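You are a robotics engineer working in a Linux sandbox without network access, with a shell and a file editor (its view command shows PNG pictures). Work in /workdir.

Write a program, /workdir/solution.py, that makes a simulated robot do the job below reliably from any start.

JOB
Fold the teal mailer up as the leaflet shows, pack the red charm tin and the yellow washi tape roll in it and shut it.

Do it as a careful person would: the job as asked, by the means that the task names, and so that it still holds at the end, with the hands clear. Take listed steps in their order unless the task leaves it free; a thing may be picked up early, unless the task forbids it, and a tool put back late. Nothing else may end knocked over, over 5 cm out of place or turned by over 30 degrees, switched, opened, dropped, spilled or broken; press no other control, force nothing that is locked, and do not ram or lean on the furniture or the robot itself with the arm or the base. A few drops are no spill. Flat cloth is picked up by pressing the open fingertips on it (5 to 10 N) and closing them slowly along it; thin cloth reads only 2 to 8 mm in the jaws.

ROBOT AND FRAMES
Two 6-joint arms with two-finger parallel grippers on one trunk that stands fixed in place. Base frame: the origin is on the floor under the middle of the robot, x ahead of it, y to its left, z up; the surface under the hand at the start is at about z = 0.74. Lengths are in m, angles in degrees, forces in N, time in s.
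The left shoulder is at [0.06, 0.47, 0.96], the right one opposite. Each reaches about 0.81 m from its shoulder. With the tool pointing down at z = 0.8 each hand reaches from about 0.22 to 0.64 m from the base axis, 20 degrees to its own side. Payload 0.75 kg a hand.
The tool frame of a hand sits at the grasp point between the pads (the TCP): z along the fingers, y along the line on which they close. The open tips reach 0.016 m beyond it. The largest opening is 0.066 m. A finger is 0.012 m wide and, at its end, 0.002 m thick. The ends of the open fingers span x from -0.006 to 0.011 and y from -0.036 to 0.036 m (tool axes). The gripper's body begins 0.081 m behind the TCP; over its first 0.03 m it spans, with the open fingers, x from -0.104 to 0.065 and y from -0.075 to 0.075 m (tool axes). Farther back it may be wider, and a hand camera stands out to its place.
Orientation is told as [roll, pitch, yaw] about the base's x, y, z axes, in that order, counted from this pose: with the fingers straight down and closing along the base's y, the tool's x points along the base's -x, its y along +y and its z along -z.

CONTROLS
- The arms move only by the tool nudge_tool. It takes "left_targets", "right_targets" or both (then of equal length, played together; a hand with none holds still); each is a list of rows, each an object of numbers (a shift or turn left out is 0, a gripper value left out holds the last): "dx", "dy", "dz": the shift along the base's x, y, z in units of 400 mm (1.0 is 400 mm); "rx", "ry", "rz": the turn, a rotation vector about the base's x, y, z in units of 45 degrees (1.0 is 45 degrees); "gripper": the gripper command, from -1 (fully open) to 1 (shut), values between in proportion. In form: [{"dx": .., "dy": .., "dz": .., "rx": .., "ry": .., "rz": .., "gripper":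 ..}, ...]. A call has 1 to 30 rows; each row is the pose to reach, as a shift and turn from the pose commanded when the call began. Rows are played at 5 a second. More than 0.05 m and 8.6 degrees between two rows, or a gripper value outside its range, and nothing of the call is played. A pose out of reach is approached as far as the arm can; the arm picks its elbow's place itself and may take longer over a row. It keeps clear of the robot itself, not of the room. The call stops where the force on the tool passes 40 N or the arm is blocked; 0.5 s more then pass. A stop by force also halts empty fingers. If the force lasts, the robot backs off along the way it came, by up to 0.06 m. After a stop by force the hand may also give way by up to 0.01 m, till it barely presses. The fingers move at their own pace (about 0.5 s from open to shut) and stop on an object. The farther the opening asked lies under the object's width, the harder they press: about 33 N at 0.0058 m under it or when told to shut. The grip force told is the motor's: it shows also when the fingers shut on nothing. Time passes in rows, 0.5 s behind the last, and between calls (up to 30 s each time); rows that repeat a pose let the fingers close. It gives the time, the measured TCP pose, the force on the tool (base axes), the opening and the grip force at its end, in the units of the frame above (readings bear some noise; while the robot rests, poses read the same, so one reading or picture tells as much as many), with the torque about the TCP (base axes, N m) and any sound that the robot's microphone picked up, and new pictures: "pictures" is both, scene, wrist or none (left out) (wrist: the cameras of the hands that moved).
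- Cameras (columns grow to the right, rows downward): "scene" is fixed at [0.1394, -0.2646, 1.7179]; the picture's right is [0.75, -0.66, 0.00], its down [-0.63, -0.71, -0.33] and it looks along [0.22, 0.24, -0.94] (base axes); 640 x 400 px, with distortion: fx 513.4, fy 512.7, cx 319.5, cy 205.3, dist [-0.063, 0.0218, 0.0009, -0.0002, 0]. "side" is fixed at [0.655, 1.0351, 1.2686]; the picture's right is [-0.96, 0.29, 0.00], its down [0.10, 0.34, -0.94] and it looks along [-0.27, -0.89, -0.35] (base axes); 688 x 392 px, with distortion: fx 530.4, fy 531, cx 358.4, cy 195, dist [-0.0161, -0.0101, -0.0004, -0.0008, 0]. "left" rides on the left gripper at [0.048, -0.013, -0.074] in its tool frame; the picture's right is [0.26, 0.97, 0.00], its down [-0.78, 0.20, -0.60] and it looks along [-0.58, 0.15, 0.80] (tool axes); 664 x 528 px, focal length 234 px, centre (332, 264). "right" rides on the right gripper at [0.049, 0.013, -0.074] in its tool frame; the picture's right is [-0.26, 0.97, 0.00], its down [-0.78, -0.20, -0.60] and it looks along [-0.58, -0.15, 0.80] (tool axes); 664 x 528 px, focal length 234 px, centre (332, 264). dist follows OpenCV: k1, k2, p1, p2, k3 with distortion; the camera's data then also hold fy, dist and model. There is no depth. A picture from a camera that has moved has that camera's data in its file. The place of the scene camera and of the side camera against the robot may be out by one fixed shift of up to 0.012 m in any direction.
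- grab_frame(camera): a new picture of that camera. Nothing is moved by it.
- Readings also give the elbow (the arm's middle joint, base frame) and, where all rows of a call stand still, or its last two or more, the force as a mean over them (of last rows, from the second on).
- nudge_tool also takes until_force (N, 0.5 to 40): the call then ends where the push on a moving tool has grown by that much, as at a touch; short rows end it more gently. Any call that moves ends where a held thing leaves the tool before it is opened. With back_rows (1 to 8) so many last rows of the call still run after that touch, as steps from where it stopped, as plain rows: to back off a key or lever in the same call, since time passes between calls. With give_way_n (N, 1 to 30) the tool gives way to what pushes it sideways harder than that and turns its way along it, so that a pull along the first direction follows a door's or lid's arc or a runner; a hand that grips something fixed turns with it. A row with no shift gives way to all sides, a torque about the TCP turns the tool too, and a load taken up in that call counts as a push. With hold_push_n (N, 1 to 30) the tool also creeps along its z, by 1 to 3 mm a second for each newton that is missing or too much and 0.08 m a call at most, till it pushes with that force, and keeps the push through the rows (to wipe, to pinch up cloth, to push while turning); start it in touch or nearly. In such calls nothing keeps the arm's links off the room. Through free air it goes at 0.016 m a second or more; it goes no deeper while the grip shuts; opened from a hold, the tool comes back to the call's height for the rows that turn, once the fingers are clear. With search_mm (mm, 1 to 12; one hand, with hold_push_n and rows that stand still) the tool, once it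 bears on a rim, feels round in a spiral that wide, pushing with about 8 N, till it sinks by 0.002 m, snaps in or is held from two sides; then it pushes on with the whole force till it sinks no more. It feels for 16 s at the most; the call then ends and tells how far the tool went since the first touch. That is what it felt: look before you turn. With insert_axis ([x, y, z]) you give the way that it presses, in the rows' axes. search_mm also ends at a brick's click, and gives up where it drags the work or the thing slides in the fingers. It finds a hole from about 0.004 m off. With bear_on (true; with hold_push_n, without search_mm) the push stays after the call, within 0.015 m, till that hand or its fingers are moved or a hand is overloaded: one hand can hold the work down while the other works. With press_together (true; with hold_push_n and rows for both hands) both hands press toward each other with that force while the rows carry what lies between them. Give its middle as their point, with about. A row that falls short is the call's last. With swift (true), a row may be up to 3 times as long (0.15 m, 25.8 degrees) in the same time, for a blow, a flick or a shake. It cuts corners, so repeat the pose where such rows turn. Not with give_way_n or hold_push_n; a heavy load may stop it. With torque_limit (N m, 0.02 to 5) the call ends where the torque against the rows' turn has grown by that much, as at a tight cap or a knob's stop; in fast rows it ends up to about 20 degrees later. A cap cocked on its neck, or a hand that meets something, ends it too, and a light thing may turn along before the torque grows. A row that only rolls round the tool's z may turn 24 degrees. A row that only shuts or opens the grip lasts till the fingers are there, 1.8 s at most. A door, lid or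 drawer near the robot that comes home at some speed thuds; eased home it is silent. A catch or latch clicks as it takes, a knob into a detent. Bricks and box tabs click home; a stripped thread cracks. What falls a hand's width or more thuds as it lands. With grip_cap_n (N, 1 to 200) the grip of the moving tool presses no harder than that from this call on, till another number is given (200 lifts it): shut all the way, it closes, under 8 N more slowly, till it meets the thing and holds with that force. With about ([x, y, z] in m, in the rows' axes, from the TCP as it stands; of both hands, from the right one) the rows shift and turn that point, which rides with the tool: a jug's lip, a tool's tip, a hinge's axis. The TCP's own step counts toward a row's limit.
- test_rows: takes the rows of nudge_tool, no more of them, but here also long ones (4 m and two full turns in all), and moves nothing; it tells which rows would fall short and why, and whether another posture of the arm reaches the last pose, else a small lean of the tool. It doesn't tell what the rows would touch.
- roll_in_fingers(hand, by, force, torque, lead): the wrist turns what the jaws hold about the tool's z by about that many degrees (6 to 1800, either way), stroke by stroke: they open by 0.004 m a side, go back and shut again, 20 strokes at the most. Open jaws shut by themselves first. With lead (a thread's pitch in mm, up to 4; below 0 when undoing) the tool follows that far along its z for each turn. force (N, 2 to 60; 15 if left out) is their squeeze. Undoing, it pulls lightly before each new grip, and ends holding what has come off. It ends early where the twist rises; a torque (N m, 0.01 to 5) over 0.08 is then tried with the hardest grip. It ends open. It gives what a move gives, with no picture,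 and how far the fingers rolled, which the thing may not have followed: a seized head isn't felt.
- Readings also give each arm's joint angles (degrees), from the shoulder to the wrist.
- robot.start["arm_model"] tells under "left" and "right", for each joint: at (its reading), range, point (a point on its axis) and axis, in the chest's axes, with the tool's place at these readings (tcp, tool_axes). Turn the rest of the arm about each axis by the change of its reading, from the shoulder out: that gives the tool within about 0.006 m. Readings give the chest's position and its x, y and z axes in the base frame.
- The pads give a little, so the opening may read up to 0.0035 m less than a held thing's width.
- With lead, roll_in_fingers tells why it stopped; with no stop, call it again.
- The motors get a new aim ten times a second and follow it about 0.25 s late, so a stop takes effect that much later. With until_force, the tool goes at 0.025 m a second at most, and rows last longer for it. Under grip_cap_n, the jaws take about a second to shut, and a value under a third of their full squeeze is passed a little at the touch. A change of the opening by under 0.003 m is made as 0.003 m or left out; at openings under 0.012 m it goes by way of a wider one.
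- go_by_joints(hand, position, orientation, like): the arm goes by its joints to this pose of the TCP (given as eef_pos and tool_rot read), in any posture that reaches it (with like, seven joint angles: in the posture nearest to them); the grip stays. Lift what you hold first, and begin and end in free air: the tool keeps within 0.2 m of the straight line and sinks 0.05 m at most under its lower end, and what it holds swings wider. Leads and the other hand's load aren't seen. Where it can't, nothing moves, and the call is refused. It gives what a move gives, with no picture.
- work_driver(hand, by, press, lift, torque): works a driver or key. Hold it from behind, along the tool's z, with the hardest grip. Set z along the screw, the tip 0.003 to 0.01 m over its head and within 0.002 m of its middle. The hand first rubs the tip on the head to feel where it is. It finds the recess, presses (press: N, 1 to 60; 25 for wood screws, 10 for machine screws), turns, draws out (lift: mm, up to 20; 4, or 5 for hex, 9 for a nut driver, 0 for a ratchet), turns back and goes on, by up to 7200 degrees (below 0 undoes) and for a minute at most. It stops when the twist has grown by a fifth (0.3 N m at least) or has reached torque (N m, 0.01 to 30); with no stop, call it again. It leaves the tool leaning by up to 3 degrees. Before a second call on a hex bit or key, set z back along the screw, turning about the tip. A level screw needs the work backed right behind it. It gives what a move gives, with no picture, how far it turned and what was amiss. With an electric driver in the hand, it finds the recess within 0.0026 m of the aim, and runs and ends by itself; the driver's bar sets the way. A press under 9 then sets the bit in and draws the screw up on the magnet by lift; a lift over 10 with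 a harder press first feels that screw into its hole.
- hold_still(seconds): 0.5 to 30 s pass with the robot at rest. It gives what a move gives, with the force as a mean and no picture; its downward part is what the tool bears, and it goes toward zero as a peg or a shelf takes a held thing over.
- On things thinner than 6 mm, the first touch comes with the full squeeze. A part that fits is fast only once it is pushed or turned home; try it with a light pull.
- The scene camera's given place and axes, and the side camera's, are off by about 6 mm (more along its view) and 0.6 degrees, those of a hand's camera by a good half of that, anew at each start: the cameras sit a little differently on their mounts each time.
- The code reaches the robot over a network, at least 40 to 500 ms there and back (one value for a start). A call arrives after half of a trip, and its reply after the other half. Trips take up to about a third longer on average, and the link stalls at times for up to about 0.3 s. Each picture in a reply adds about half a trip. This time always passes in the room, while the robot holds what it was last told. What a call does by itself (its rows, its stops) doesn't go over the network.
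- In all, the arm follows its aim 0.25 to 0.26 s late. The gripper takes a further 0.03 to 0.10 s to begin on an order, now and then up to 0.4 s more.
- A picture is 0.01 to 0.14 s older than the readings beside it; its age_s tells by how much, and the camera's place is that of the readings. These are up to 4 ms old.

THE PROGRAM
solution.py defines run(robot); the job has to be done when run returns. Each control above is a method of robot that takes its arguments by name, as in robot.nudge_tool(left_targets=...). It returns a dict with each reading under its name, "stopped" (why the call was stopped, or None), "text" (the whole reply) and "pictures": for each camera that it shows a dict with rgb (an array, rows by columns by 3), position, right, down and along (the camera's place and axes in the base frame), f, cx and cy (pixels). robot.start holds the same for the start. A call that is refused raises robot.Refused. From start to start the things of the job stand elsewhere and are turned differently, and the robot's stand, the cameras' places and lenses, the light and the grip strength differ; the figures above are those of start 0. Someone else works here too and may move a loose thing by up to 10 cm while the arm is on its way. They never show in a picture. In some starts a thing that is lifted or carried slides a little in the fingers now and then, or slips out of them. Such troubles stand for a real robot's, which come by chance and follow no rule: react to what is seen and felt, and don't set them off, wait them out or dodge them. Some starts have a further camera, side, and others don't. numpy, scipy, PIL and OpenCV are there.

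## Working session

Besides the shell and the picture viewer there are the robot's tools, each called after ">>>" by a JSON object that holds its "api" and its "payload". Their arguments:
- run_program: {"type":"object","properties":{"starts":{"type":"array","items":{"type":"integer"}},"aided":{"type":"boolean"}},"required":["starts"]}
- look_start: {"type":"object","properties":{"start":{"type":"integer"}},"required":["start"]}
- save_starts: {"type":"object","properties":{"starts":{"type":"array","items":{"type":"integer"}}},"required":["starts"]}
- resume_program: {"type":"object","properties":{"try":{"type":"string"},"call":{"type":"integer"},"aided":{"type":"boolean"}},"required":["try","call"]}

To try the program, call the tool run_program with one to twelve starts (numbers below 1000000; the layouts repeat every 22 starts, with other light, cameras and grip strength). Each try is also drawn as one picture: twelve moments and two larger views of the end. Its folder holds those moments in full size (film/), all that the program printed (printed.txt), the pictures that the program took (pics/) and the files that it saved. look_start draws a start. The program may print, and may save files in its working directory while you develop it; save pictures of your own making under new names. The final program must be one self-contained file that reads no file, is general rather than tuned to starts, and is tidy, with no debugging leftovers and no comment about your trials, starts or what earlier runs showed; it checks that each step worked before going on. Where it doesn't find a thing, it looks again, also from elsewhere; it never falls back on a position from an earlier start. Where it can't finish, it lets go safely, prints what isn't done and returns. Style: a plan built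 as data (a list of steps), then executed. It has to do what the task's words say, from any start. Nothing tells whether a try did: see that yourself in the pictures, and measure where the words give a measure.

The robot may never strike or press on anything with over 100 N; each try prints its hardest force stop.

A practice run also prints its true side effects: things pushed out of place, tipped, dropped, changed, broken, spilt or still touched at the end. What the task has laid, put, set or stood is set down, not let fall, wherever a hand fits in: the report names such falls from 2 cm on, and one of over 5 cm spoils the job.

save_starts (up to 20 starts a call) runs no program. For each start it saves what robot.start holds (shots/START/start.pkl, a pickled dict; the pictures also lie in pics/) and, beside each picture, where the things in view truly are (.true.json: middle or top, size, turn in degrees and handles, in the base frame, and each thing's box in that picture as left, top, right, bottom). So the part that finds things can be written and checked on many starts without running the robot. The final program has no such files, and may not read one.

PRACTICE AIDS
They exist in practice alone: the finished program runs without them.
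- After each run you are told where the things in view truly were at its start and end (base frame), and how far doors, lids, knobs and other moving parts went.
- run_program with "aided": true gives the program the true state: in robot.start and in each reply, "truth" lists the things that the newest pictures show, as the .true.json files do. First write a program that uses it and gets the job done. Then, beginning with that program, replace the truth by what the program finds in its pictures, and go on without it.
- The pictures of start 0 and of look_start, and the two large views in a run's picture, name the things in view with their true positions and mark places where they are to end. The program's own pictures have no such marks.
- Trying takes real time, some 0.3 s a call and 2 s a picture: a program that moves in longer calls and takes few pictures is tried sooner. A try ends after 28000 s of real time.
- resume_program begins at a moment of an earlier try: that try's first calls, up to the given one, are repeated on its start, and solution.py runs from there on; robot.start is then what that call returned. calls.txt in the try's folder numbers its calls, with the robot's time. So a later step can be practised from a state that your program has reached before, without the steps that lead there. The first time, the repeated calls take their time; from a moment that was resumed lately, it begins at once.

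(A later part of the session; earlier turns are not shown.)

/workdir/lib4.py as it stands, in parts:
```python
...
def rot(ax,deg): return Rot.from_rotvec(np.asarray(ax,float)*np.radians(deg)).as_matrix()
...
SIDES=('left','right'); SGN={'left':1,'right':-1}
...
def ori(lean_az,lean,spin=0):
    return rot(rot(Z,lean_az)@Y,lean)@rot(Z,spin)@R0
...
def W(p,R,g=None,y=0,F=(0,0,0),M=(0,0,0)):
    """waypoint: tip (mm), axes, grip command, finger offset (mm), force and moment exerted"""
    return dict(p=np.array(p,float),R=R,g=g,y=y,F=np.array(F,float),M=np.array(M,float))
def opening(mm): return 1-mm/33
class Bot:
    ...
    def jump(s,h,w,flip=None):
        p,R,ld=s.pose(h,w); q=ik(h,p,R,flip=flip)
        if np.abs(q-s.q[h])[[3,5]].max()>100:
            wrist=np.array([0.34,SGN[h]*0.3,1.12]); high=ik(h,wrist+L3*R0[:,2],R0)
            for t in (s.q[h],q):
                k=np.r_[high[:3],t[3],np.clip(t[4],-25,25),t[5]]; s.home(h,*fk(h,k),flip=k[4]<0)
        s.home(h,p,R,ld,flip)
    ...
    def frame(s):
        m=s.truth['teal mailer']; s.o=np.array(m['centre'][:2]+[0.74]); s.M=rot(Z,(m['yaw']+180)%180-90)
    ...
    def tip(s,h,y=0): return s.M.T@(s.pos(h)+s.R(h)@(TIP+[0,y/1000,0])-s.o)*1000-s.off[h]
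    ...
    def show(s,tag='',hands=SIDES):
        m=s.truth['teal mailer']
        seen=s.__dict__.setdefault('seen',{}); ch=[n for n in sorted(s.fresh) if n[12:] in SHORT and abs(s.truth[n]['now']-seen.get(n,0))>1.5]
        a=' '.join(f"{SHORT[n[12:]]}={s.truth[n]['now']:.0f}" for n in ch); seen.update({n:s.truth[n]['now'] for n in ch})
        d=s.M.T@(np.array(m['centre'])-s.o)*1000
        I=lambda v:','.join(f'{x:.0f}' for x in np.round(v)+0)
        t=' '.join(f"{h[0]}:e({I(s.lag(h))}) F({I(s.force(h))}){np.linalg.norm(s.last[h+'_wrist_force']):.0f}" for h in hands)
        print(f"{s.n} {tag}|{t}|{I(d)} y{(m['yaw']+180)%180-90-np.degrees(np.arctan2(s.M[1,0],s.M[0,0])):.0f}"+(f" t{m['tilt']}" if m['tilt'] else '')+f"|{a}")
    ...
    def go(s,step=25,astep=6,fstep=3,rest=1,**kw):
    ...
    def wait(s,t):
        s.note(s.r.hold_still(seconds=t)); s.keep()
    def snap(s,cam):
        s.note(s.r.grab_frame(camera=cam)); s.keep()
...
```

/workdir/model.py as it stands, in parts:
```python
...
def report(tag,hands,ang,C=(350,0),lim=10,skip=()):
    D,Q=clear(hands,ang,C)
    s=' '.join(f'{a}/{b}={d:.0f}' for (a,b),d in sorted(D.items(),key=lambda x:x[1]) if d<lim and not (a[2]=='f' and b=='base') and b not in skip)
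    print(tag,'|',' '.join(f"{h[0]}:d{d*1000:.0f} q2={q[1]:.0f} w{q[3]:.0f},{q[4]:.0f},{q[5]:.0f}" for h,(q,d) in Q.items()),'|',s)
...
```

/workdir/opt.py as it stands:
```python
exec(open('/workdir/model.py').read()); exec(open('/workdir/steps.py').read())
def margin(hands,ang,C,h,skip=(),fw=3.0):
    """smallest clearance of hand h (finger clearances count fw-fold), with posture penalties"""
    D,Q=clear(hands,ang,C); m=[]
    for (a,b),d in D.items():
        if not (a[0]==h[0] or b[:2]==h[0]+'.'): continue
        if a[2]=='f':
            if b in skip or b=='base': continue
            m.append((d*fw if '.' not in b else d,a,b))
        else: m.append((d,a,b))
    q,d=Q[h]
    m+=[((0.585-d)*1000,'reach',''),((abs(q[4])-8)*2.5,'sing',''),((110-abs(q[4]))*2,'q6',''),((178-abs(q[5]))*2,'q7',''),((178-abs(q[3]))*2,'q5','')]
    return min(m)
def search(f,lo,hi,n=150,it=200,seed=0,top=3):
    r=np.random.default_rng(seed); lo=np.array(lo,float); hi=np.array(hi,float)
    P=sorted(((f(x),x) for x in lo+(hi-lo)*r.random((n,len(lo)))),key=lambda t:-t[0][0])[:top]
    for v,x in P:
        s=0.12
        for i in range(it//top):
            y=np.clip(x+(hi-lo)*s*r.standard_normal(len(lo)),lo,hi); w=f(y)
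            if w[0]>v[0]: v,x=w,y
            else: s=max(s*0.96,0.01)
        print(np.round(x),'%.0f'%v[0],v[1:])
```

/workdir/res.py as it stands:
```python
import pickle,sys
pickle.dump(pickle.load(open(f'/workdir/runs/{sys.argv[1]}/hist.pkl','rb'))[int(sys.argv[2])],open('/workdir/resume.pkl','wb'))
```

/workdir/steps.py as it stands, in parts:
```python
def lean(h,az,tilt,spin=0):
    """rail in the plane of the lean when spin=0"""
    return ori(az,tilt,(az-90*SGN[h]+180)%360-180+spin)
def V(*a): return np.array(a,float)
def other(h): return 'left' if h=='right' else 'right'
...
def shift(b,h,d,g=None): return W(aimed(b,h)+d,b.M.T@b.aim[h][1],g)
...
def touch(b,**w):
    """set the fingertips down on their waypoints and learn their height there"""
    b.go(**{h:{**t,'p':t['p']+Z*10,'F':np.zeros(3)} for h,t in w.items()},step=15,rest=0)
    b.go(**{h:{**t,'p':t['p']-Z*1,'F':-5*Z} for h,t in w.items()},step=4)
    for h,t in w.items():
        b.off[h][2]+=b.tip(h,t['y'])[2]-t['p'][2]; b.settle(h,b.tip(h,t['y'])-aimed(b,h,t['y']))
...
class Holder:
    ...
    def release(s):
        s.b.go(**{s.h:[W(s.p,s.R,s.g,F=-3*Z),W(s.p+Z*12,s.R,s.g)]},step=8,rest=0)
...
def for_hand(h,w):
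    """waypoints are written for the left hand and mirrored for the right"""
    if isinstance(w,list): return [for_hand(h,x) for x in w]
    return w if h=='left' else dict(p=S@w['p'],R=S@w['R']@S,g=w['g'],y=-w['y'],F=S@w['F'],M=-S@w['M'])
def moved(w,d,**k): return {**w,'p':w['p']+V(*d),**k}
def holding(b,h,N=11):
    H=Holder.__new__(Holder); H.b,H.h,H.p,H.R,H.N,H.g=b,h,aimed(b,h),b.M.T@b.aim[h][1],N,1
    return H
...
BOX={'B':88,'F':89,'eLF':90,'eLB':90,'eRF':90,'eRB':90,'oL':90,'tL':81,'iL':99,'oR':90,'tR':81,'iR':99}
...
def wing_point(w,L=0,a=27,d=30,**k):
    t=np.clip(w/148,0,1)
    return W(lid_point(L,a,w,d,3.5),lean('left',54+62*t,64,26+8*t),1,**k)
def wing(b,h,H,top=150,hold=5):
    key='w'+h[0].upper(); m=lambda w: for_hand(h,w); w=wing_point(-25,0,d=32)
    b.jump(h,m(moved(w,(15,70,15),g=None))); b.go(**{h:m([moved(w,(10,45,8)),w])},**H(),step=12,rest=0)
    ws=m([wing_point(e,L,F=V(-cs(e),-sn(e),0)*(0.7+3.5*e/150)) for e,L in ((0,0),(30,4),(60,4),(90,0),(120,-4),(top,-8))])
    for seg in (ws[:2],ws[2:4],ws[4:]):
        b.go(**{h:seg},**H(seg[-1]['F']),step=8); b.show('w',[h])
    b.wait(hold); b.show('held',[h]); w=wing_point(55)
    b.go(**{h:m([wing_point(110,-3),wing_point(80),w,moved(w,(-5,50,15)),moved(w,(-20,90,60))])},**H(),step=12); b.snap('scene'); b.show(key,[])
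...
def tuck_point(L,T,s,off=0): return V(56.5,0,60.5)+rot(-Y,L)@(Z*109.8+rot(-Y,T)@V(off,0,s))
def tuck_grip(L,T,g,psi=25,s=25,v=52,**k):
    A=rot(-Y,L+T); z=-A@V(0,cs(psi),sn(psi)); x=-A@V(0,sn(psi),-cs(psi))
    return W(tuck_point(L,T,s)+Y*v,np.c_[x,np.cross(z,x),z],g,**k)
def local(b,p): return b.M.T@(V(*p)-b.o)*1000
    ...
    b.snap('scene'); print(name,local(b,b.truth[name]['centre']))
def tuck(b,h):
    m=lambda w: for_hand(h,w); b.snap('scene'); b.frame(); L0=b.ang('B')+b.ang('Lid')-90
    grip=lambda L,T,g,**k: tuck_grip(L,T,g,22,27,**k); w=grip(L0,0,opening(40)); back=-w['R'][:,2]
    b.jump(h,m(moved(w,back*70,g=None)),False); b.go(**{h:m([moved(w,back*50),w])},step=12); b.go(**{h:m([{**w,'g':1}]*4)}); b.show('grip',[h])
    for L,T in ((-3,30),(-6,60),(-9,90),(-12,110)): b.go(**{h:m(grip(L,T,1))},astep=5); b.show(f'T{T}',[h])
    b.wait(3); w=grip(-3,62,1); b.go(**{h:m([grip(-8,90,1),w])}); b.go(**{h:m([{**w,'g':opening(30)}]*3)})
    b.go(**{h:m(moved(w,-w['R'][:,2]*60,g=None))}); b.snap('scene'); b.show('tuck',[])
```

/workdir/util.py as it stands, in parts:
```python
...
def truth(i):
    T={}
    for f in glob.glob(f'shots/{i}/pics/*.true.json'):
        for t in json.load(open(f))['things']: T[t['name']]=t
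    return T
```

View /workdir/runs/048_start19/film.png

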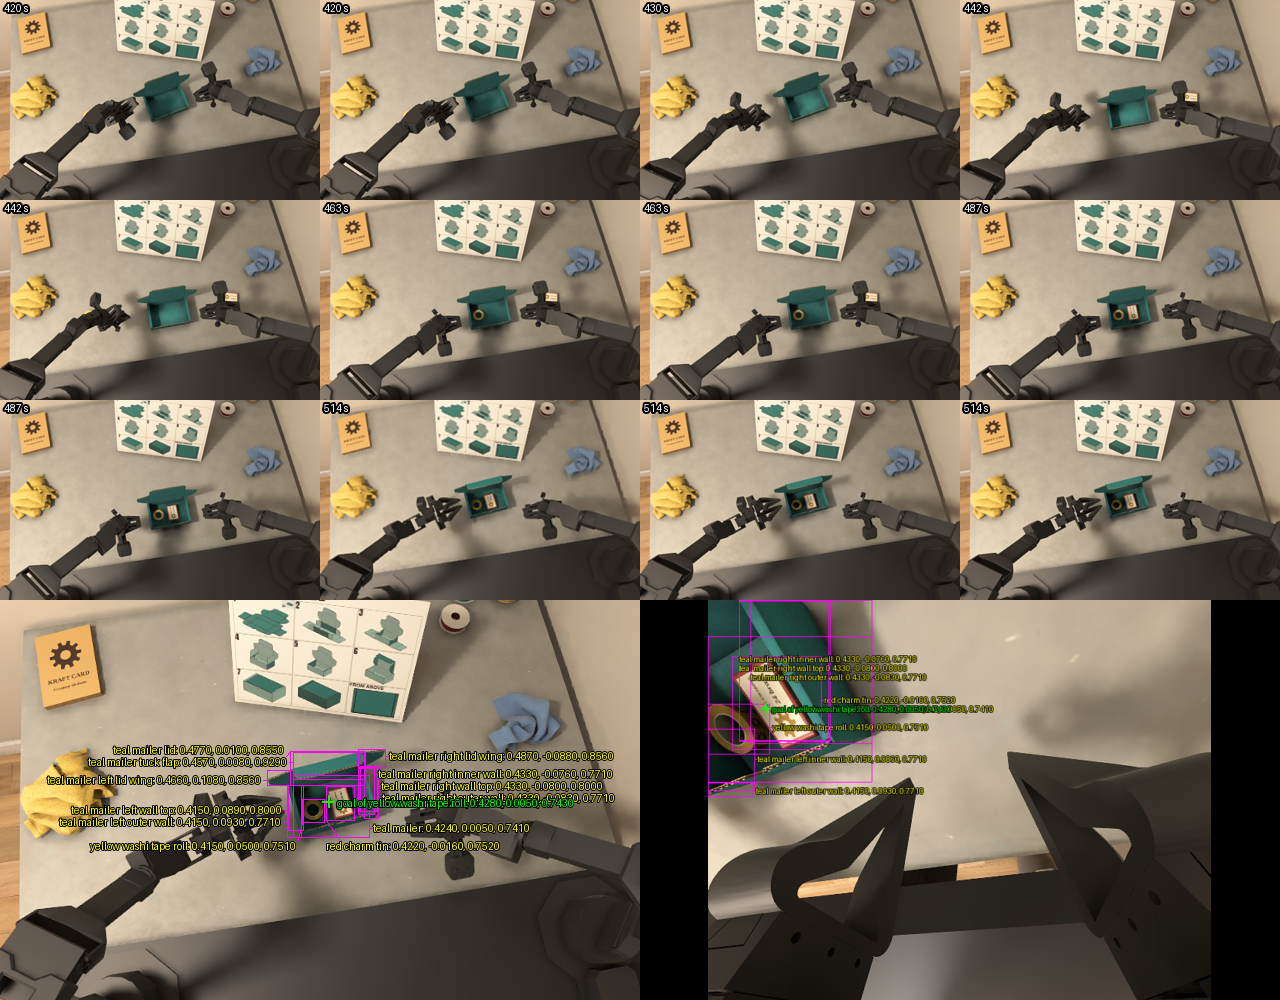

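```bash
cd /workdir
cat > t.py <<'E'
exec(open('/workdir/opt.py').read())
C=(365,0,0)
for h,o,other_w in (('left','right',0),('right','left',85)):
    so=SGN[o]
    for p,az,tl in (((-8,-15,21),105,24),((-15,-15,21),112,24),((-15,-15,21),120,24)):
        H=W(p,lean(o,so*az,tl,180),1)
        print(h,p,az)
        for e,L in ((-25,0),(60,4),(120,-4),(150,-8)):
            ang={**BOX,'T':60,'Lid':L,'w'+h[0].upper():max(e,0),'w'+o[0].upper():other_w}
            report(f' w{e}',{h:for_hand(h,wing_point(e,L)),o:H},ang,C,lim=12,skip=('w'+h[0].upper(),))
E
python3 t.py
```

```text
left (-8, -15, 21) 105
 w-25 | l:d540 q2=56 w61,87,-8 r:d460 q2=39 w19,27,-126 | r.f+/F=6 r.f+/iR=10 r.f+/tR=10 r.motor/T=12 r.cam/Lid=12
 w60 | l:d421 q2=39 w84,61,-18 r:d460 q2=39 w19,27,-126 | r.motor/T=5 r.f+/F=6 r.cam/Lid=10 r.f+/iR=10 r.f+/tR=10
 w120 | l:d366 q2=32 w123,43,-29 r:d460 q2=39 w19,27,-126 | r.f+/F=6 r.f+/iR=10 r.f+/tR=10
 w150 | l:d362 q2=32 w146,37,-38 r:d460 q2=39 w19,27,-126 | r.f+/F=6 l.f-/Lid=8 r.f+/iR=10 r.f+/tR=10 l.f+/Lid=10
left (-15, -15, 21) 112
 w-25 | l:d540 q2=56 w61,87,-8 r:d453 q2=38 w12,25,-112 | r.f+/F=-0 r.f+/iR=10 r.f+/tR=10 r.f-/F=11
 w60 | l:d421 q2=39 w84,61,-18 r:d453 q2=38 w12,25,-112 | r.f+/F=-0 r.f+/iR=10 r.f+/tR=10 r.f-/F=11
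 w120 | l:d366 q2=32 w123,43,-29 r:d453 q2=38 w12,25,-112 | r.f+/F=-0 r.f+/iR=10 r.f+/tR=10 r.f-/F=11
 w150 | l:d362 q2=32 w146,37,-38 r:d453 q2=38 w12,25,-112 | r.f+/F=-0 l.f-/Lid=8 r.f+/iR=10 r.f+/tR=10 l.f+/Lid=10 r.f-/F=11
left (-15, -15, 21) 120
 w-25 | l:d540 q2=56 w61,87,-8 r:d452 q2=38 w3,24,-95 | r.f+/F=-2 r.f+/tR=10 r.f-/F=10 r.f+/iR=10
 w60 | l:d421 q2=39 w84,61,-18 r:d452 q2=38 w3,24,-95 | r.f+/F=-2 r.f+/tR=10 r.f-/F=10 r.f+/iR=10
 w120 | l:d366 q2=32 w123,43,-29 r:d452 q2=38 w3,24,-95 | r.f+/F=-2 r.f+/tR=10 r.f-/F=10 r.f+/iR=10
 w150 | l:d362 q2=32 w146,37,-38 r:d452 q2=38 w3,24,-95 | r.f+/F=-2 l.f-/Lid=8 r.f+/tR=10 r.f-/F=10 r.f+/iR=10 l.f+/Lid=10
right (-8, -15, 21) 105
 w-25 | r:d540 q2=56 w61,87,-8 l:d485 q2=42 w15,31,-121 | l.f-/F=6 l.cam/wL=9 l.motor/T=10 l.rail/oL=11 l.rail/tL=11 l.cam/Lid=12
 w60 | r:d421 q2=39 w84,61,-18 l:d485 q2=42 w15,31,-121 | l.motor/T=2 l.f-/F=6 l.cam/wL=9 l.cam/Lid=10 l.motor/wL=10 l.rail/oL=11 l.rail/tL=11
 w120 | r:d366 q2=32 w123,43,-29 l:d485 q2=42 w15,31,-121 | l.f-/F=6 l.cam/wL=10 l.rail/oL=11 l.rail/tL=11
 w150 | r:d362 q2=32 w146,37,-38 l:d485 q2=42 w15,31,-121 | l.f-/F=6 r.f+/Lid=8 l.cam/wL=9 r.f-/Lid=10 l.rail/oL=11 l.rail/tL=11
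right (-15, -15, 21) 112
 w-25 | r:d540 q2=56 w61,87,-8 l:d478 q2=41 w9,28,-107 | l.f-/F=-0 l.cam/wL=7 l.f+/F=11 l.rail/oL=11 l.rail/tL=11
 w60 | r:d421 q2=39 w84,61,-18 l:d478 q2=41 w9,28,-107 | l.f-/F=-0 l.cam/wL=7 l.f+/F=11 l.rail/oL=11 l.rail/tL=11
 w120 | r:d366 q2=32 w123,43,-29 l:d478 q2=41 w9,28,-107 | l.f-/F=-0 l.cam/wL=7 l.f+/F=11 l.rail/oL=11 l.rail/tL=11
 w150 | r:d362 q2=32 w146,37,-38 l:d478 q2=41 w9,28,-107 | l.f-/F=-0 l.cam/wL=6 r.f+/Lid=8 r.f-/Lid=10 l.f+/F=11 l.rail/oL=11 l.rail/tL=11
right (-15, -15, 21) 120
 w-25 | r:d540 q2=56 w61,87,-8 l:d477 q2=41 w1,27,-91 | l.f-/F=-2 l.cam/wL=4 l.f+/F=10 l.rail/oL=12 l.rail/tL=12
 w60 | r:d421 q2=39 w84,61,-18 l:d477 q2=41 w1,27,-91 | l.f-/F=-2 l.cam/wL=5 l.f+/F=10 l.rail/oL=12 l.rail/tL=12
 w120 | r:d366 q2=32 w123,43,-29 l:d477 q2=41 w1,27,-91 | l.f-/F=-2 l.cam/wL=8 l.f+/F=10 l.rail/oL=12 l.rail/tL=12
 w150 | r:d362 q2=32 w146,37,-38 l:d477 q2=41 w1,27,-91 | l.f-/F=-2 r.f+/Lid=8 l.f+/F=10 r.f-/Lid=10 l.cam/wL=11 l.rail/oL=12 l.rail/tL=12
```

```bash
cd /workdir; cat > t.py <<'E'
exec(open('/workdir/opt.py').read())
C=(365,0,0)
for h,o,other_w in (('left','right',0),('right','left',85)):
    so=SGN[o]
    def f(x):
        H=W((x[0],x[1],21),lean(o,so*x[2],x[3],so*x[4]),1); m=[]
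        for e,L in ((60,4),(150,-8)):
            ang={**BOX,'T':62,'Lid':L,'w'+h[0].upper():max(e,0),'w'+o[0].upper():other_w}
            m.append(margin({h:for_hand(h,wing_point(e,L)),o:H},ang,C,o,fw=1.5))
        return min(m)
    print(o); search(f,(-12,-28,90,5,-180),(20,-12,200,32,180),n=60,it=150)
E
time python3 t.py
```

```text
right
[   3.  -21.  163.   24. -171.] 13 ('r.f+', 'F')
[ 20. -14. 184.  31.  87.] 15 ('r.f+', 'F')
[  4. -17. 173.  21.  96.] 16 ('r.cam', 'Lid')
left
[  5. -17. 200.  27. -31.] 7 ('l.rail', 'r.f+')
[ -3. -14. 149.  18. 123.] 14 ('l.f-', 'F')
[ -0. -15. 162.  19.  99.] 13 ('l.cam', 'Lid')
real	0m10.717s
user	0m10.665s
sys	0m0.078s
```

```bash
cd /workdir; python3 - <<'E'
s=open('steps.py').read()
i=s.index('def tuck(b,h):')
s=s[:i]+'''def tuck(b,h):
    m=lambda w: for_hand(h,w); b.snap('scene'); b.frame(); L0=b.ang('B')+b.ang('Lid')-90
    grip=lambda L,T,g,**k: tuck_grip(L,T,g,22,27,**k); w=grip(L0,0,opening(40)); back=-w['R'][:,2]
    b.jump(h,m(moved(w,back*70,g=None)),False); b.go(**{h:m([moved(w,back*50),w])},step=12); b.go(**{h:m([{**w,'g':1}]*4)}); b.show('grip',[h])
    for L,T,f in ((7,30,1),(5,60,4),(0,90,7),(-4,112,8)): b.go(**{h:m(grip(L,T,1,F=-Z*f))},astep=5); b.show(f'T{T}',[h])
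    b.wait(3); w=grip(2,66,1); b.go(**{h:m([grip(0,90,1,F=-Z*3),w])}); b.go(**{h:m([{**w,'g':opening(30)}]*3)})
    b.go(**{h:m([moved(w,-w['R'][:,2]*60,g=None),moved(w,(-30,140,20),g=None)])}); b.snap('scene'); b.show('tuck',[])
def tin_holder(b,o):
    so=SGN[o]; b.snap('scene'); b.frame(); b.off[o][:]=0; p=local(b,b.truth['red charm tin']['centre']); R=ori(so*168,20,so*172); p=V(p[0]-2,p[1]+5,21)
    b.jump(o,W((-30,so*170,105),R),False); b.go(**{o:[W((-30,p[1],100),R,1),W(p+V(-8,0,40),R,1)]},rest=0)
    touch(b,**{o:W(p,R,1)}); H=holding(b,o,13); H.p=b.tip(o); return H
def tin_leave(b,H):
    o=H.h; H.release(); b.go(**{o:[shift(b,o,V(-12,0,35)),shift(b,o,V(-30,0,70)),shift(b,o,V(-35,SGN[o]*190,80))]},rest=0)
'''
open('steps.py','w').write(s)
E
cat > e34.py <<'E'
def run(robot):
    b=Bot(robot); tuck(b,'left')
    for h in SIDES:
        H=tin_holder(b,other(h)); wing(b,h,H); tin_leave(b,H)
    b.snap('scene'); b.show('end',[]); print(local(b,b.truth['red charm tin']['centre']))
E
cat lib4.py steps.py e34.py > solution.py; python3 res.py 048_start19 261
```

```text
(no output)
```

>>> {"api": "resume_program", "payload": {"try": "048_start19", "call": 261, "aided": true}}

```text
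start 19: the program ran to its end; ended at 583 s after 48 calls; force stops 0; side effects: none; picture: runs/049_start19/film.png
truly, at the start (base frame, m): teal mailer middle [0.351, 0.036, 0.741], turned -95.0 degrees; red charm tin middle [0.399, -0.3, 0.749], turned -104.0 degrees; teal mailer inside top [0.355, 0.035, 0.743], turned -95.0 degrees; yellow washi tape roll middle [0.412, 0.369, 0.748], turned -105.0 degrees; teal mailer left wall top middle [0.363, 0.186, 0.741], turned to 0.0 degrees (shut 90.0, open 0.0); teal mailer left inner wall middle [0.366, 0.218, 0.741], turned to 0.0 degrees (shut 90.0, open 0.0); teal mailer left outer wall middle [0.361, 0.153, 0.741], turned to -0.0 degrees (shut 90.0, open 0.0); teal mailer left back ear middle [0.444, 0.138, 0.741], turned to 0.0 degrees (shut 90.0, open 0.0); teal mailer left front ear middle [0.275, 0.152, 0.741], turned to -0.0 degrees (shut 90.0, open 0.0); teal mailer left lid wing middle [0.53, 0.12, 0.741], turned to 0.0 degrees (shut 90.0, open 0.0); teal mailer back wall middle [0.437, 0.029, 0.741], turned to -0.0 degrees (shut 90.0, open 0.0); teal mailer front wall middle [0.265, 0.043, 0.741], turned to 0.0 degrees (shut 90.0, open 0.0); teal mailer right wall top middle [0.338, -0.115, 0.741], turned to 0.0 degrees (shut 90.0, open 0.0); teal mailer right inner wall middle [0.336, -0.147, 0.741], turned to 0.0 degrees (shut 90.0, open 0.0); teal mailer right outer wall middle [0.341, -0.082, 0.741], turned to -0.0 degrees (shut 90.0, open 0.0); teal mailer right front ear middle [0.257, -0.067, 0.741], turned to -0.0 degrees (shut 90.0, open 0.0)
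truly, at the end (base frame, m): teal mailer middle [0.386, 0.001, 0.741], turned -86.0 degrees; red charm tin middle [0.389, -0.019, 0.752], turned 4.0 degrees; teal mailer inside top [0.39, 0.001, 0.743], turned -86.0 degrees; yellow washi tape roll middle [0.384, 0.047, 0.751], turned 165.0 degrees; teal mailer left lid wing middle [0.427, 0.1, 0.857], turned to 31.0 degrees (shut 90.0, open 0.0); teal mailer left wall top middle [0.379, 0.086, 0.8], turned to 92.6 degrees (shut 90.0, open 0.0); teal mailer right lid wing middle [0.429, -0.074, 0.857], turned to 87.0 degrees (shut 90.0, open 0.0); teal mailer left front ear middle [0.348, 0.083, 0.77], turned to 89.5 degrees (shut 90.0, open 0.0); teal mailer left outer wall middle [0.379, 0.089, 0.771], turned to 89.5 degrees (shut 90.0, open 0.0); teal mailer left inner wall middle [0.38, 0.082, 0.771], turned to 86.7 degrees (shut 90.0, open 0.0); teal mailer right wall top middle [0.392, -0.084, 0.8], turned to 91.5 degrees (shut 90.0, open 0.0); teal mailer right outer wall middle [0.392, -0.088, 0.771], turned to 89.5 degrees (shut 90.0, open 0.0); teal mailer right back ear middle [0.424, -0.082, 0.77], turned to 89.5 degrees (shut 90.0, open 0.0); teal mailer right inner wall middle [0.391, -0.08, 0.771], turned to 87.8 degrees (shut 90.0, open 0.0); teal mailer right front ear middle [0.36, -0.086, 0.77], turned to 89.5 degrees (shut 90.0, open 0.0); teal mailer tuck flap middle [0.426, 0.004, 0.925], turned to 56.6 degrees (shut 90.0, open 0.0)
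truly, parts that move: teal mailer left wall top turns from 90 (shut) to 0 (open) degrees: 0 at the start, 0 to 94 on the way, 92.6 at the end; teal mailer left inner wall turns from 90 (shut) to 0 (open) degrees: 0 at the start, 0 to 98.7 on the way, 86.7 at the end; teal mailer left outer wall turns from 90 (shut) to 0 (open) degrees: -0 at the start, -0 to 90.4 on the way, 89.5 at the end; teal mailer left back ear turns from 90 (shut) to 0 (open) degrees: 0 at the start, 0 to 90 on the way, 89.5 at the end; teal mailer left front ear turns from 90 (shut) to 0 (open) degrees: -0 at the start, -0 to 89.5 on the way, 89.5 at the end; teal mailer left lid wing turns from 90 (shut) to 0 (open) degrees: 0 at the start, 0 to 57.2 on the way, 31 at the end; teal mailer back wall turns from 90 (shut) to 0 (open) degrees: -0 at the start, -0 to 91.3 on the way, 89.2 at the end; teal mailer front wall turns from 90 (shut) to 0 (open) degrees: 0 at the start, 0 to 89.5 on the way, 89.5 at the end
267 grip|l:e(1,-1,1) F(0,0,1)6|0,0,2 y0|eLB=90 iL=86 tL=93 Lid=-2 eRB=90 eRF=90 iR=88 oR=90 tR=92
268 T30|l:e(-2,-1,0) F(4,-5,-2)7|8,-2,2 y1|Lid=8 T=25
269 T60|l:e(-5,-2,-4) F(-1,3,-3)7|22,-1,2 y2|oL=90 T=52
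270 T90|l:e(-7,-3,-7) F(0,3,-2)10|22,-1,2 y2|Lid=5 T=84
271 T112|l:e(-6,-3,-10) F(2,0,-3)11|23,-1,4 y2 t2|B=90 T=105
276 tuck||23,-1,1 y3|F=89 T=60
284 w|l:e(3,1,1) F(-2,-2,0)12|0,0,1 y0|wL=11
285 w|l:e(15,9,3) F(-1,-8,-2)11|0,0,1 y0|wL=22
286 w|l:e(22,17,3) F(10,-19,-9)11|0,0,1 y0|wL=57 Lid=-0
287 held|l:e(22,17,3) F(9,-18,-7)8|0,0,1 y0|
289 wL||0,0,1 y0|Lid=2
301 w|r:e(3,-2,1) F(-1,2,-1)16|0,0,1 y0|Lid=6 wR=21
302 w|r:e(0,-1,2) F(1,4,-1)10|0,0,1 y0|Lid=2 wR=86
303 w|r:e(4,-1,4) F(-1,-2,1)8|0,0,1 y0|B=88 Lid=-4 wR=150
304 held|r:e(3,-1,5) F(-3,-3,2)7|0,0,1 y0|
306 wR||0,0,1 y0|Lid=-1
309 end||0,0,1 y0|wL=31 wR=87 T=57
[  1.6 -20.2  12. ]
```

```bash
cd /workdir
ls runs/049_start19/film; tail -50 runs/049_start19/calls.txt | cut -c1-60 | paste - - - 
```

```text
00_420s.png
01_444s.png
02_468s.png
03_487s.png
04_515s.png
05_515s.png
06_515s.png
07_542s.png
08_546s.png
09_578s.png
10_583s.png
11_583s.png
260 487.2 s grab_frame	261 487.3 s grab_frame	262 487.5 s grab_frame
263 488.7 s go_by_joints	264 491.8 s go_by_joints	265 493.2 s go_by_joints
266 495.4 s nudge_tool	267 497.2 s nudge_tool	268 499.6 s nudge_tool
269 501.6 s nudge_tool	270 503.4 s nudge_tool	271 505.0 s nudge_tool
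272 508.6 s hold_still	273 511.0 s nudge_tool	274 512.6 s nudge_tool
275 514.8 s nudge_tool	276 514.9 s grab_frame	277 515.0 s grab_frame
278 516.1 s go_by_joints	279 518.7 s nudge_tool	280 519.9 s nudge_tool
281 521.3 s nudge_tool	282 523.6 s go_by_joints	283 525.6 s nudge_tool
284 527.4 s nudge_tool	285 529.4 s nudge_tool	286 531.4 s nudge_tool
287 537.0 s hold_still	288 541.6 s nudge_tool	289 541.7 s grab_frame
290 543.2 s nudge_tool	291 546.4 s nudge_tool	292 546.5 s grab_frame
293 549.3 s go_by_joints	294 551.9 s nudge_tool	295 553.1 s nudge_tool
296 554.5 s nudge_tool	297 555.6 s go_by_joints	298 558.0 s go_by_joints
299 560.3 s go_by_joints	300 562.3 s nudge_tool	301 564.1 s nudge_tool
302 566.1 s nudge_tool	303 568.2 s nudge_tool	304 573.8 s hold_still
305 578.4 s nudge_tool	306 578.5 s grab_frame	307 579.9 s nudge_tool
308 582.9 s nudge_tool	309 583.0 s grab_frame	
```

View /workdir/runs/049_start19/film.png

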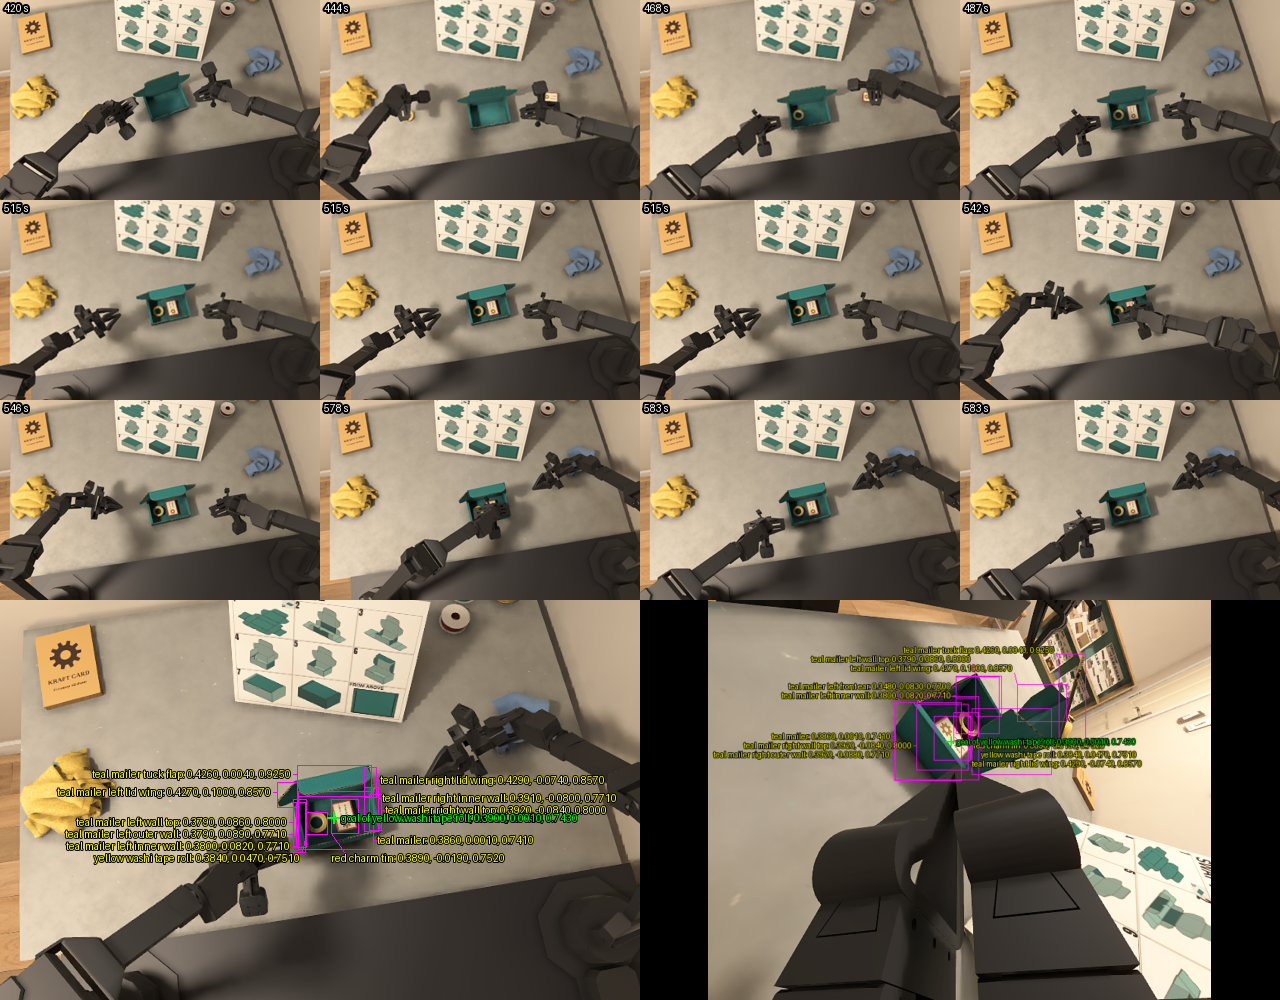

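```bash
cd /workdir; cat >> steps.py <<'E'
def ridge(L,T,s1=28,s2=34,v=30,side=18):
    """jaws astride the crease between lid and tuck: the front finger on the tuck, the rear one on the lid"""
    a=tuck_point(L,T,s1,1.5)+V(1.5,v,1.5); c=tuck_point(L,0,-s2,1.5)+V(1.5,v,1.5); d=c-a; gap=np.linalg.norm(d)
    return a,c,gap,np.degrees(np.arctan2(d[2],d[0]))
def ridge_R(tilt,side=18): return rot(-Y,tilt)@rot(-X,side)@ori(0,0,-90)
def on_ridge(p,tilt,gap,finger,**k): return W(p,ridge_R(tilt),opening(gap),finger*gap/2,**k)
E
cat > t.py <<'E'
exec(open('/workdir/opt.py').read())
print(ridge_R(0))
for C in ((385,0,4),(360,0,0)):
  h='right'
  for L,T in ((0,60),(20,68),(40,70),(55,70),(55,90),(55,116),(62,116),(70,112)):
    a,c,gap,t=ridge(L,T); g=min(gap,56) if L>=55 else 51; tl=max(t,-2)
    ang={**BOX,'T':T,'Lid':L+2,'wL':88,'wR':88}
    report(f'{L} {T} gap {gap:.0f} tilt {t:.0f}',{h:for_hand(h,on_ridge(a,tl,g,-1))},ang,C,lim=12)
E
python3 t.py
```

```text
[[-0.   1.   0. ]
 [ 1.   0.  -0.3]
 [-0.3 -0.  -1. ]]
0 60 gap 55 tilt -63 | r:d577 q2=44 w15,79,-52 | r.f+/T=-1
20 68 gap 53 tilt -40 | r:d541 q2=36 w16,69,-51 | r.f+/T=0
40 70 gap 53 tilt -19 | r:d511 q2=33 w16,60,-51 | r.f+/T=1 r.f-/Lid=7
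55 70 gap 53 tilt -4 | r:d495 q2=33 w17,55,-52 | r.f+/T=1 r.f-/Lid=2
55 90 gap 46 tilt 5 | r:d480 q2=31 w12,47,-49 | r.f-/Lid=1 r.f+/T=1
55 116 gap 36 tilt 15 | r:d459 q2=28 w0,36,-42 | r.f-/Lid=1 r.f+/T=1
62 116 gap 36 tilt 22 | r:d439 q2=27 w-13,27,-29 | r.f-/Lid=1 r.f+/T=1
70 112 gap 37 tilt 28 | r:d422 q2=28 w-35,22,-8 | r.f+/T=1 r.f-/Lid=1 r.f+/F=11
0 60 gap 55 tilt -63 | r:d552 q2=36 w15,72,-47 | r.f+/T=-1
20 68 gap 53 tilt -40 | r:d519 q2=31 w15,64,-46 | r.f+/T=0
40 70 gap 53 tilt -19 | r:d492 q2=29 w15,56,-45 | r.f+/T=1 r.f-/Lid=7
55 70 gap 53 tilt -4 | r:d476 q2=29 w16,50,-45 | r.f+/T=1 r.f-/Lid=2
55 90 gap 46 tilt 5 | r:d464 q2=28 w9,43,-41 | r.f-/Lid=1 r.f+/T=1
55 116 gap 36 tilt 15 | r:d446 q2=26 w-5,34,-30 | r.f-/Lid=1 r.f+/T=1
62 116 gap 36 tilt 22 | r:d429 q2=26 w-21,28,-15 | r.f-/Lid=1 r.f+/T=1
70 112 gap 37 tilt 28 | r:d415 q2=27 w-42,25,5 | r.f+/T=1 r.f-/Lid=1 r.f+/F=11
```

```bash
cd /workdir; cat >> steps.py <<'E'
def astride(L,T,f=2.5):
    a,c,gap,t=ridge(L,T); return on_ridge((a+c)/2,t,gap,0,F=-Z*f)
def close(b,h):
    m=lambda w: for_hand(h,w); b.snap('scene'); b.frame(); b.off[h][:]=0; T0=b.ang('T'); L0=b.ang('B')+b.ang('Lid')-90
    on=lambda L,T,f=0: on_ridge(ridge(L,T)[0],-3,53,-1,F=-Z*f); w=on(L0,T0)
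    b.jump(h,m(moved(w,(-30,90,50),g=None))); b.go(**{h:m([moved(w,(-10,10,35)),moved(w,(0,0,8))])},step=15,rest=0)
    for L,T in ((10,T0+3),(25,T0+7),(40,70),(55,70)): b.go(**{h:m(on(L,T,0.5+L/30))},step=8); b.show(f'L{L}',[h])
    for L,T in ((55,90),(55,116),(62,116),(70,112)): b.go(**{h:m(astride(L,T))},step=6,astep=4); b.show(f'L{L} T{T} %.0f'%(b.last[h+'_width']*1000),[h])
    top=lambda L,t,g,f: on_ridge(ridge(L,90)[1],t,g,1,F=-Z*f)
    for p in ((72,14,46,3),(78,5,60,3),(86,0,60,4),(93,0,60,7)): b.go(**{h:m(top(*p))},step=6,astep=4); b.show(f'top{p[0]}',[h])
    b.wait(6); b.go(**{h:m([moved(top(90,0,60,0),(0,0,25)),moved(top(90,0,60,0),(0,150,110))])}); b.wait(3); b.snap('scene'); b.show('end',[])
E
cat > e35.py <<'E'
def run(robot):
    b=Bot(robot); b.jump('right',W((-30,-200,130),ori(0,0)))
    H=tin_holder(b,'right'); w=wing_point(-25,0,d=32); b.jump('left',moved(w,(10,45,8))); b.snap('left'); b.snap('side'); print(b.last['left_eef_pos'],b.last['left_tool_rot'])
    b.off['left'][:]=(-8,0,0); wing(b,'left',H); tin_leave(b,H); b.jump('left',W((-30,230,150),ori(0,0)))
    assert b.ang('wL')>78
    close(b,'right')
E
cat lib4.py steps.py e35.py > solution.py; python3 res.py 049_start19 309
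```

```text
(no output)
```

>>> {"api": "resume_program", "payload": {"try": "049_start19", "call": 309, "aided": true}}

```text
start 19: the program ran to its end; ended at 664 s after 43 calls; force stops 0; side effects: none; picture: runs/050_start19/film.png
truly, at the start (base frame, m): teal mailer middle [0.351, 0.036, 0.741], turned -95.0 degrees; red charm tin middle [0.399, -0.3, 0.749], turned -104.0 degrees; teal mailer inside top [0.355, 0.035, 0.743], turned -95.0 degrees; yellow washi tape roll middle [0.412, 0.369, 0.748], turned -105.0 degrees; teal mailer left wall top middle [0.363, 0.186, 0.741], turned to 0.0 degrees (shut 90.0, open 0.0); teal mailer left inner wall middle [0.366, 0.218, 0.741], turned to 0.0 degrees (shut 90.0, open 0.0); teal mailer left outer wall middle [0.361, 0.153, 0.741], turned to -0.0 degrees (shut 90.0, open 0.0); teal mailer left back ear middle [0.444, 0.138, 0.741], turned to 0.0 degrees (shut 90.0, open 0.0); teal mailer left front ear middle [0.275, 0.152, 0.741], turned to -0.0 degrees (shut 90.0, open 0.0); teal mailer left lid wing middle [0.53, 0.12, 0.741], turned to 0.0 degrees (shut 90.0, open 0.0); teal mailer back wall middle [0.437, 0.029, 0.741], turned to -0.0 degrees (shut 90.0, open 0.0); teal mailer front wall middle [0.265, 0.043, 0.741], turned to 0.0 degrees (shut 90.0, open 0.0); teal mailer right wall top middle [0.338, -0.115, 0.741], turned to 0.0 degrees (shut 90.0, open 0.0); teal mailer right inner wall middle [0.336, -0.147, 0.741], turned to 0.0 degrees (shut 90.0, open 0.0); teal mailer right outer wall middle [0.341, -0.082, 0.741], turned to -0.0 degrees (shut 90.0, open 0.0); teal mailer right front ear middle [0.257, -0.067, 0.741], turned to -0.0 degrees (shut 90.0, open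 0.0)
truly, at the end (base frame, m): teal mailer middle [0.398, 0.0, 0.741], turned -83.0 degrees; red charm tin middle [0.402, -0.019, 0.752], turned 7.0 degrees; yellow washi tape roll middle [0.392, 0.047, 0.751], turned 167.0 degrees; teal mailer right lid wing middle [0.404, -0.078, 0.814], turned to 88.0 degrees (shut 90.0, open 0.0); teal mailer right wall top middle [0.408, -0.085, 0.8], turned to 91.5 degrees (shut 90.0, open 0.0); teal mailer left lid wing middle [0.385, 0.075, 0.814], turned to 92.7 degrees (shut 90.0, open 0.0); teal mailer left wall top middle [0.387, 0.084, 0.8], turned to 92.6 degrees (shut 90.0, open 0.0); teal mailer tuck flap middle [0.338, -0.008, 0.857], turned to 47.3 degrees (shut 90.0, open 0.0); teal mailer right outer wall middle [0.408, -0.088, 0.771], turned to 89.5 degrees (shut 90.0, open 0.0); teal mailer right inner wall middle [0.407, -0.081, 0.771], turned to 87.8 degrees (shut 90.0, open 0.0); teal mailer left outer wall middle [0.387, 0.087, 0.771], turned to 89.6 degrees (shut 90.0, open 0.0); teal mailer right back ear middle [0.439, -0.081, 0.769], turned to 89.5 degrees (shut 90.0, open 0.0); teal mailer lid middle [0.407, 0.001, 0.832], turned to 54.2 degrees (shut 90.0, open 0.0); teal mailer front wall middle [0.342, -0.007, 0.771], turned to 91.0 degrees (shut 90.0, open 0.0); teal mailer back wall middle [0.453, 0.006, 0.771], turned to 91.3 degrees (shut 90.0, open 0.0); napkin middle [0.55, -0.502, 0.76], its own corners [[0.541, -0.414, 0.741], [0.528, -0.485, 0.746], [0.54, -0.607, 0.741], [0.631, -0.443, 0.741]], 24% lying open
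truly, parts that move: teal mailer left wall top turns from 90 (shut) to 0 (open) degrees: 0 at the start, 0 to 92.8 on the way, 92.6 at the end; teal mailer left inner wall turns from 90 (shut) to 0 (open) degrees: 0 at the start, 0 to 86.7 on the way, 86.7 at the end; teal mailer left outer wall turns from 90 (shut) to 0 (open) degrees: -0 at the start, -0 to 89.6 on the way, 89.6 at the end; teal mailer left back ear turns from 90 (shut) to 0 (open) degrees: 0 at the start, 0 to 89.5 on the way, 89.5 at the end; teal mailer left front ear turns from 90 (shut) to 0 (open) degrees: -0 at the start, -0 to 89.5 on the way, 89.5 at the end; teal mailer left lid wing turns from 90 (shut) to 0 (open) degrees: 0 at the start, 0 to 159.1 on the way, 92.7 at the end; teal mailer back wall turns from 90 (shut) to 0 (open) degrees: -0 at the start, -0 to 91.3 on the way, 91.3 at the end; teal mailer front wall turns from 90 (shut) to 0 (open) degrees: 0 at the start, 0 to 91.3 on the way, 91 at the end
[0.4714, 0.1691, 0.8417] [-61.3, 23.3, -19.7]
325 w|l:e(-1,-1,0) F(-1,-1,0)12|0,0,1 y0|B=90 F=90 eLB=90 eLF=90 iL=87 wL=40 oL=90 tL=93 eRB=90 iR=88 oR=90 tR=92
326 w|l:e(0,-1,2) F(1,-4,0)9|0,0,1 y0|wL=92
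327 w|l:e(3,0,5) F(6,-7,-4)5|0,0,1 y0|B=88 wL=158 Lid=-5
328 held|l:e(4,-1,6) F(4,-3,-1)4|0,0,1 y0|
330 wL||0,0,1 y0|Lid=-1
337 L10|r:e(2,-1,1) F(-1,-1,1)18|0,0,1 y0|B=90 wL=93 Lid=6 wR=87 T=67
338 L25|r:e(2,-1,1) F(1,2,-4)15|0,0,2 y0|Lid=19 T=75
339 L40|r:e(1,-1,1) F(1,2,-4)13|0,0,1 y0|Lid=35 T=81
340 L55|r:e(-1,1,0) F(-1,-2,1)10|0,0,1 y0|Lid=52 T=79
341 L55 T90 46|r:e(-4,2,-2) F(3,2,-5)11|3,1,1 y1|Lid=56 T=81
342 L55 T116 37|r:e(-3,1,-2) F(1,0,-2)5|15,2,1 y4|Lid=61 T=77
343 L62 T116 37|r:e(-2,0,-3) F(2,2,-3)9|16,2,1 y4|Lid=67
344 L70 T112 37|r:e(-1,-1,-2) F(-1,-1,0)5|16,2,1 y4|Lid=74 T=71
345 top72|r:e(-1,-1,-4) F(-2,-3,1)8|15,2,1 y4|Lid=75 wR=89 T=59
346 top78|r:e(1,-2,-3) F(1,2,-4)8|13,1,1 y3|Lid=80
347 top86|r:e(1,-2,-1) F(-1,-1,-4)12|13,1,1 y3|Lid=86 T=49
348 top93|r:e(3,0,6) F(2,4,-15)23|15,2,1 y3|F=91 T=38
352 end||12,-2,1 y3|T=47
```

```bash
cd /workdir
python3 - <<'E'
s=open('steps.py').read()
i=s.index('def astride(')
s=s[:i]+'''def astride(L,T,f=2.5,s1=32,s2=44,bias=-8):
    a,c,gap,t=ridge(L,T,s1,s2); return on_ridge((a+c)/2,t+bias,gap,0,F=-Z*f)
def close(b,h):
    m=lambda w: for_hand(h,w); b.snap('scene'); b.frame(); b.off[h][:]=0; T0=b.ang('T'); L0=b.ang('B')+b.ang('Lid')-90
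    on=lambda L,T,f=0,t=-3: on_ridge(ridge(L,T,32)[0],t,62,-1,F=-Z*f); w=on(L0,T0)
    b.jump(h,m(moved(w,(-30,90,50),g=None))); b.go(**{h:m([moved(w,(-10,10,35)),moved(w,(0,0,8))])},step=15,rest=0); b.snap(h)
    b.go(**{h:m([on(L,T,0.5+L/30,t) for L,T,t in ((10,T0+8,-3),(25,T0+15,-3),(40,78,-6),(52,78,-12))])},step=8); b.show('L52',[h]); b.snap(h)
    for L,T in ((53,85),(54,100),(54,116),(62,116),(70,112)): b.go(**{h:m(astride(L,T))},step=6,astep=4); b.show(f'L{L} T{T} %.0f'%(b.last[h+'_width']*1000),[h])
    b.snap(h); b.snap('side')
    top=lambda L,t,g,f: on_ridge(ridge(L,90,32,44)[1],t,g,1,F=-Z*f)
    for p in ((72,2,50,3),(76,-4,64,3),(86,0,66,4),(93,0,66,7)): b.go(**{h:m(top(*p))},step=6,astep=4); b.show(f'top{p[0]}',[h])
    b.wait(6); b.go(**{h:m([moved(top(90,0,60,0),(0,0,25)),moved(top(90,0,60,0),(0,150,110))])}); b.wait(3); b.snap('scene'); b.show('end',[]); b.wait(20); b.snap('scene'); b.show('later',[])
'''
open('steps.py','w').write(s)
E
cat > e36.py <<'E'
def run(robot):
    b=Bot(robot); close(b,'right')
E
cat lib4.py steps.py e36.py > solution.py; sed -n '328,337p' runs/050_start19/calls.txt; python3 res.py 050_start19 333
```

```text
328 616.5 s hold_still
329 621.1 s nudge_tool
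330 621.1 s grab_frame
331 622.6 s nudge_tool
332 625.6 s nudge_tool
333 627.9 s go_by_joints
334 628.0 s grab_frame
335 629.8 s go_by_joints
336 632.2 s nudge_tool
337 633.9 s nudge_tool
```

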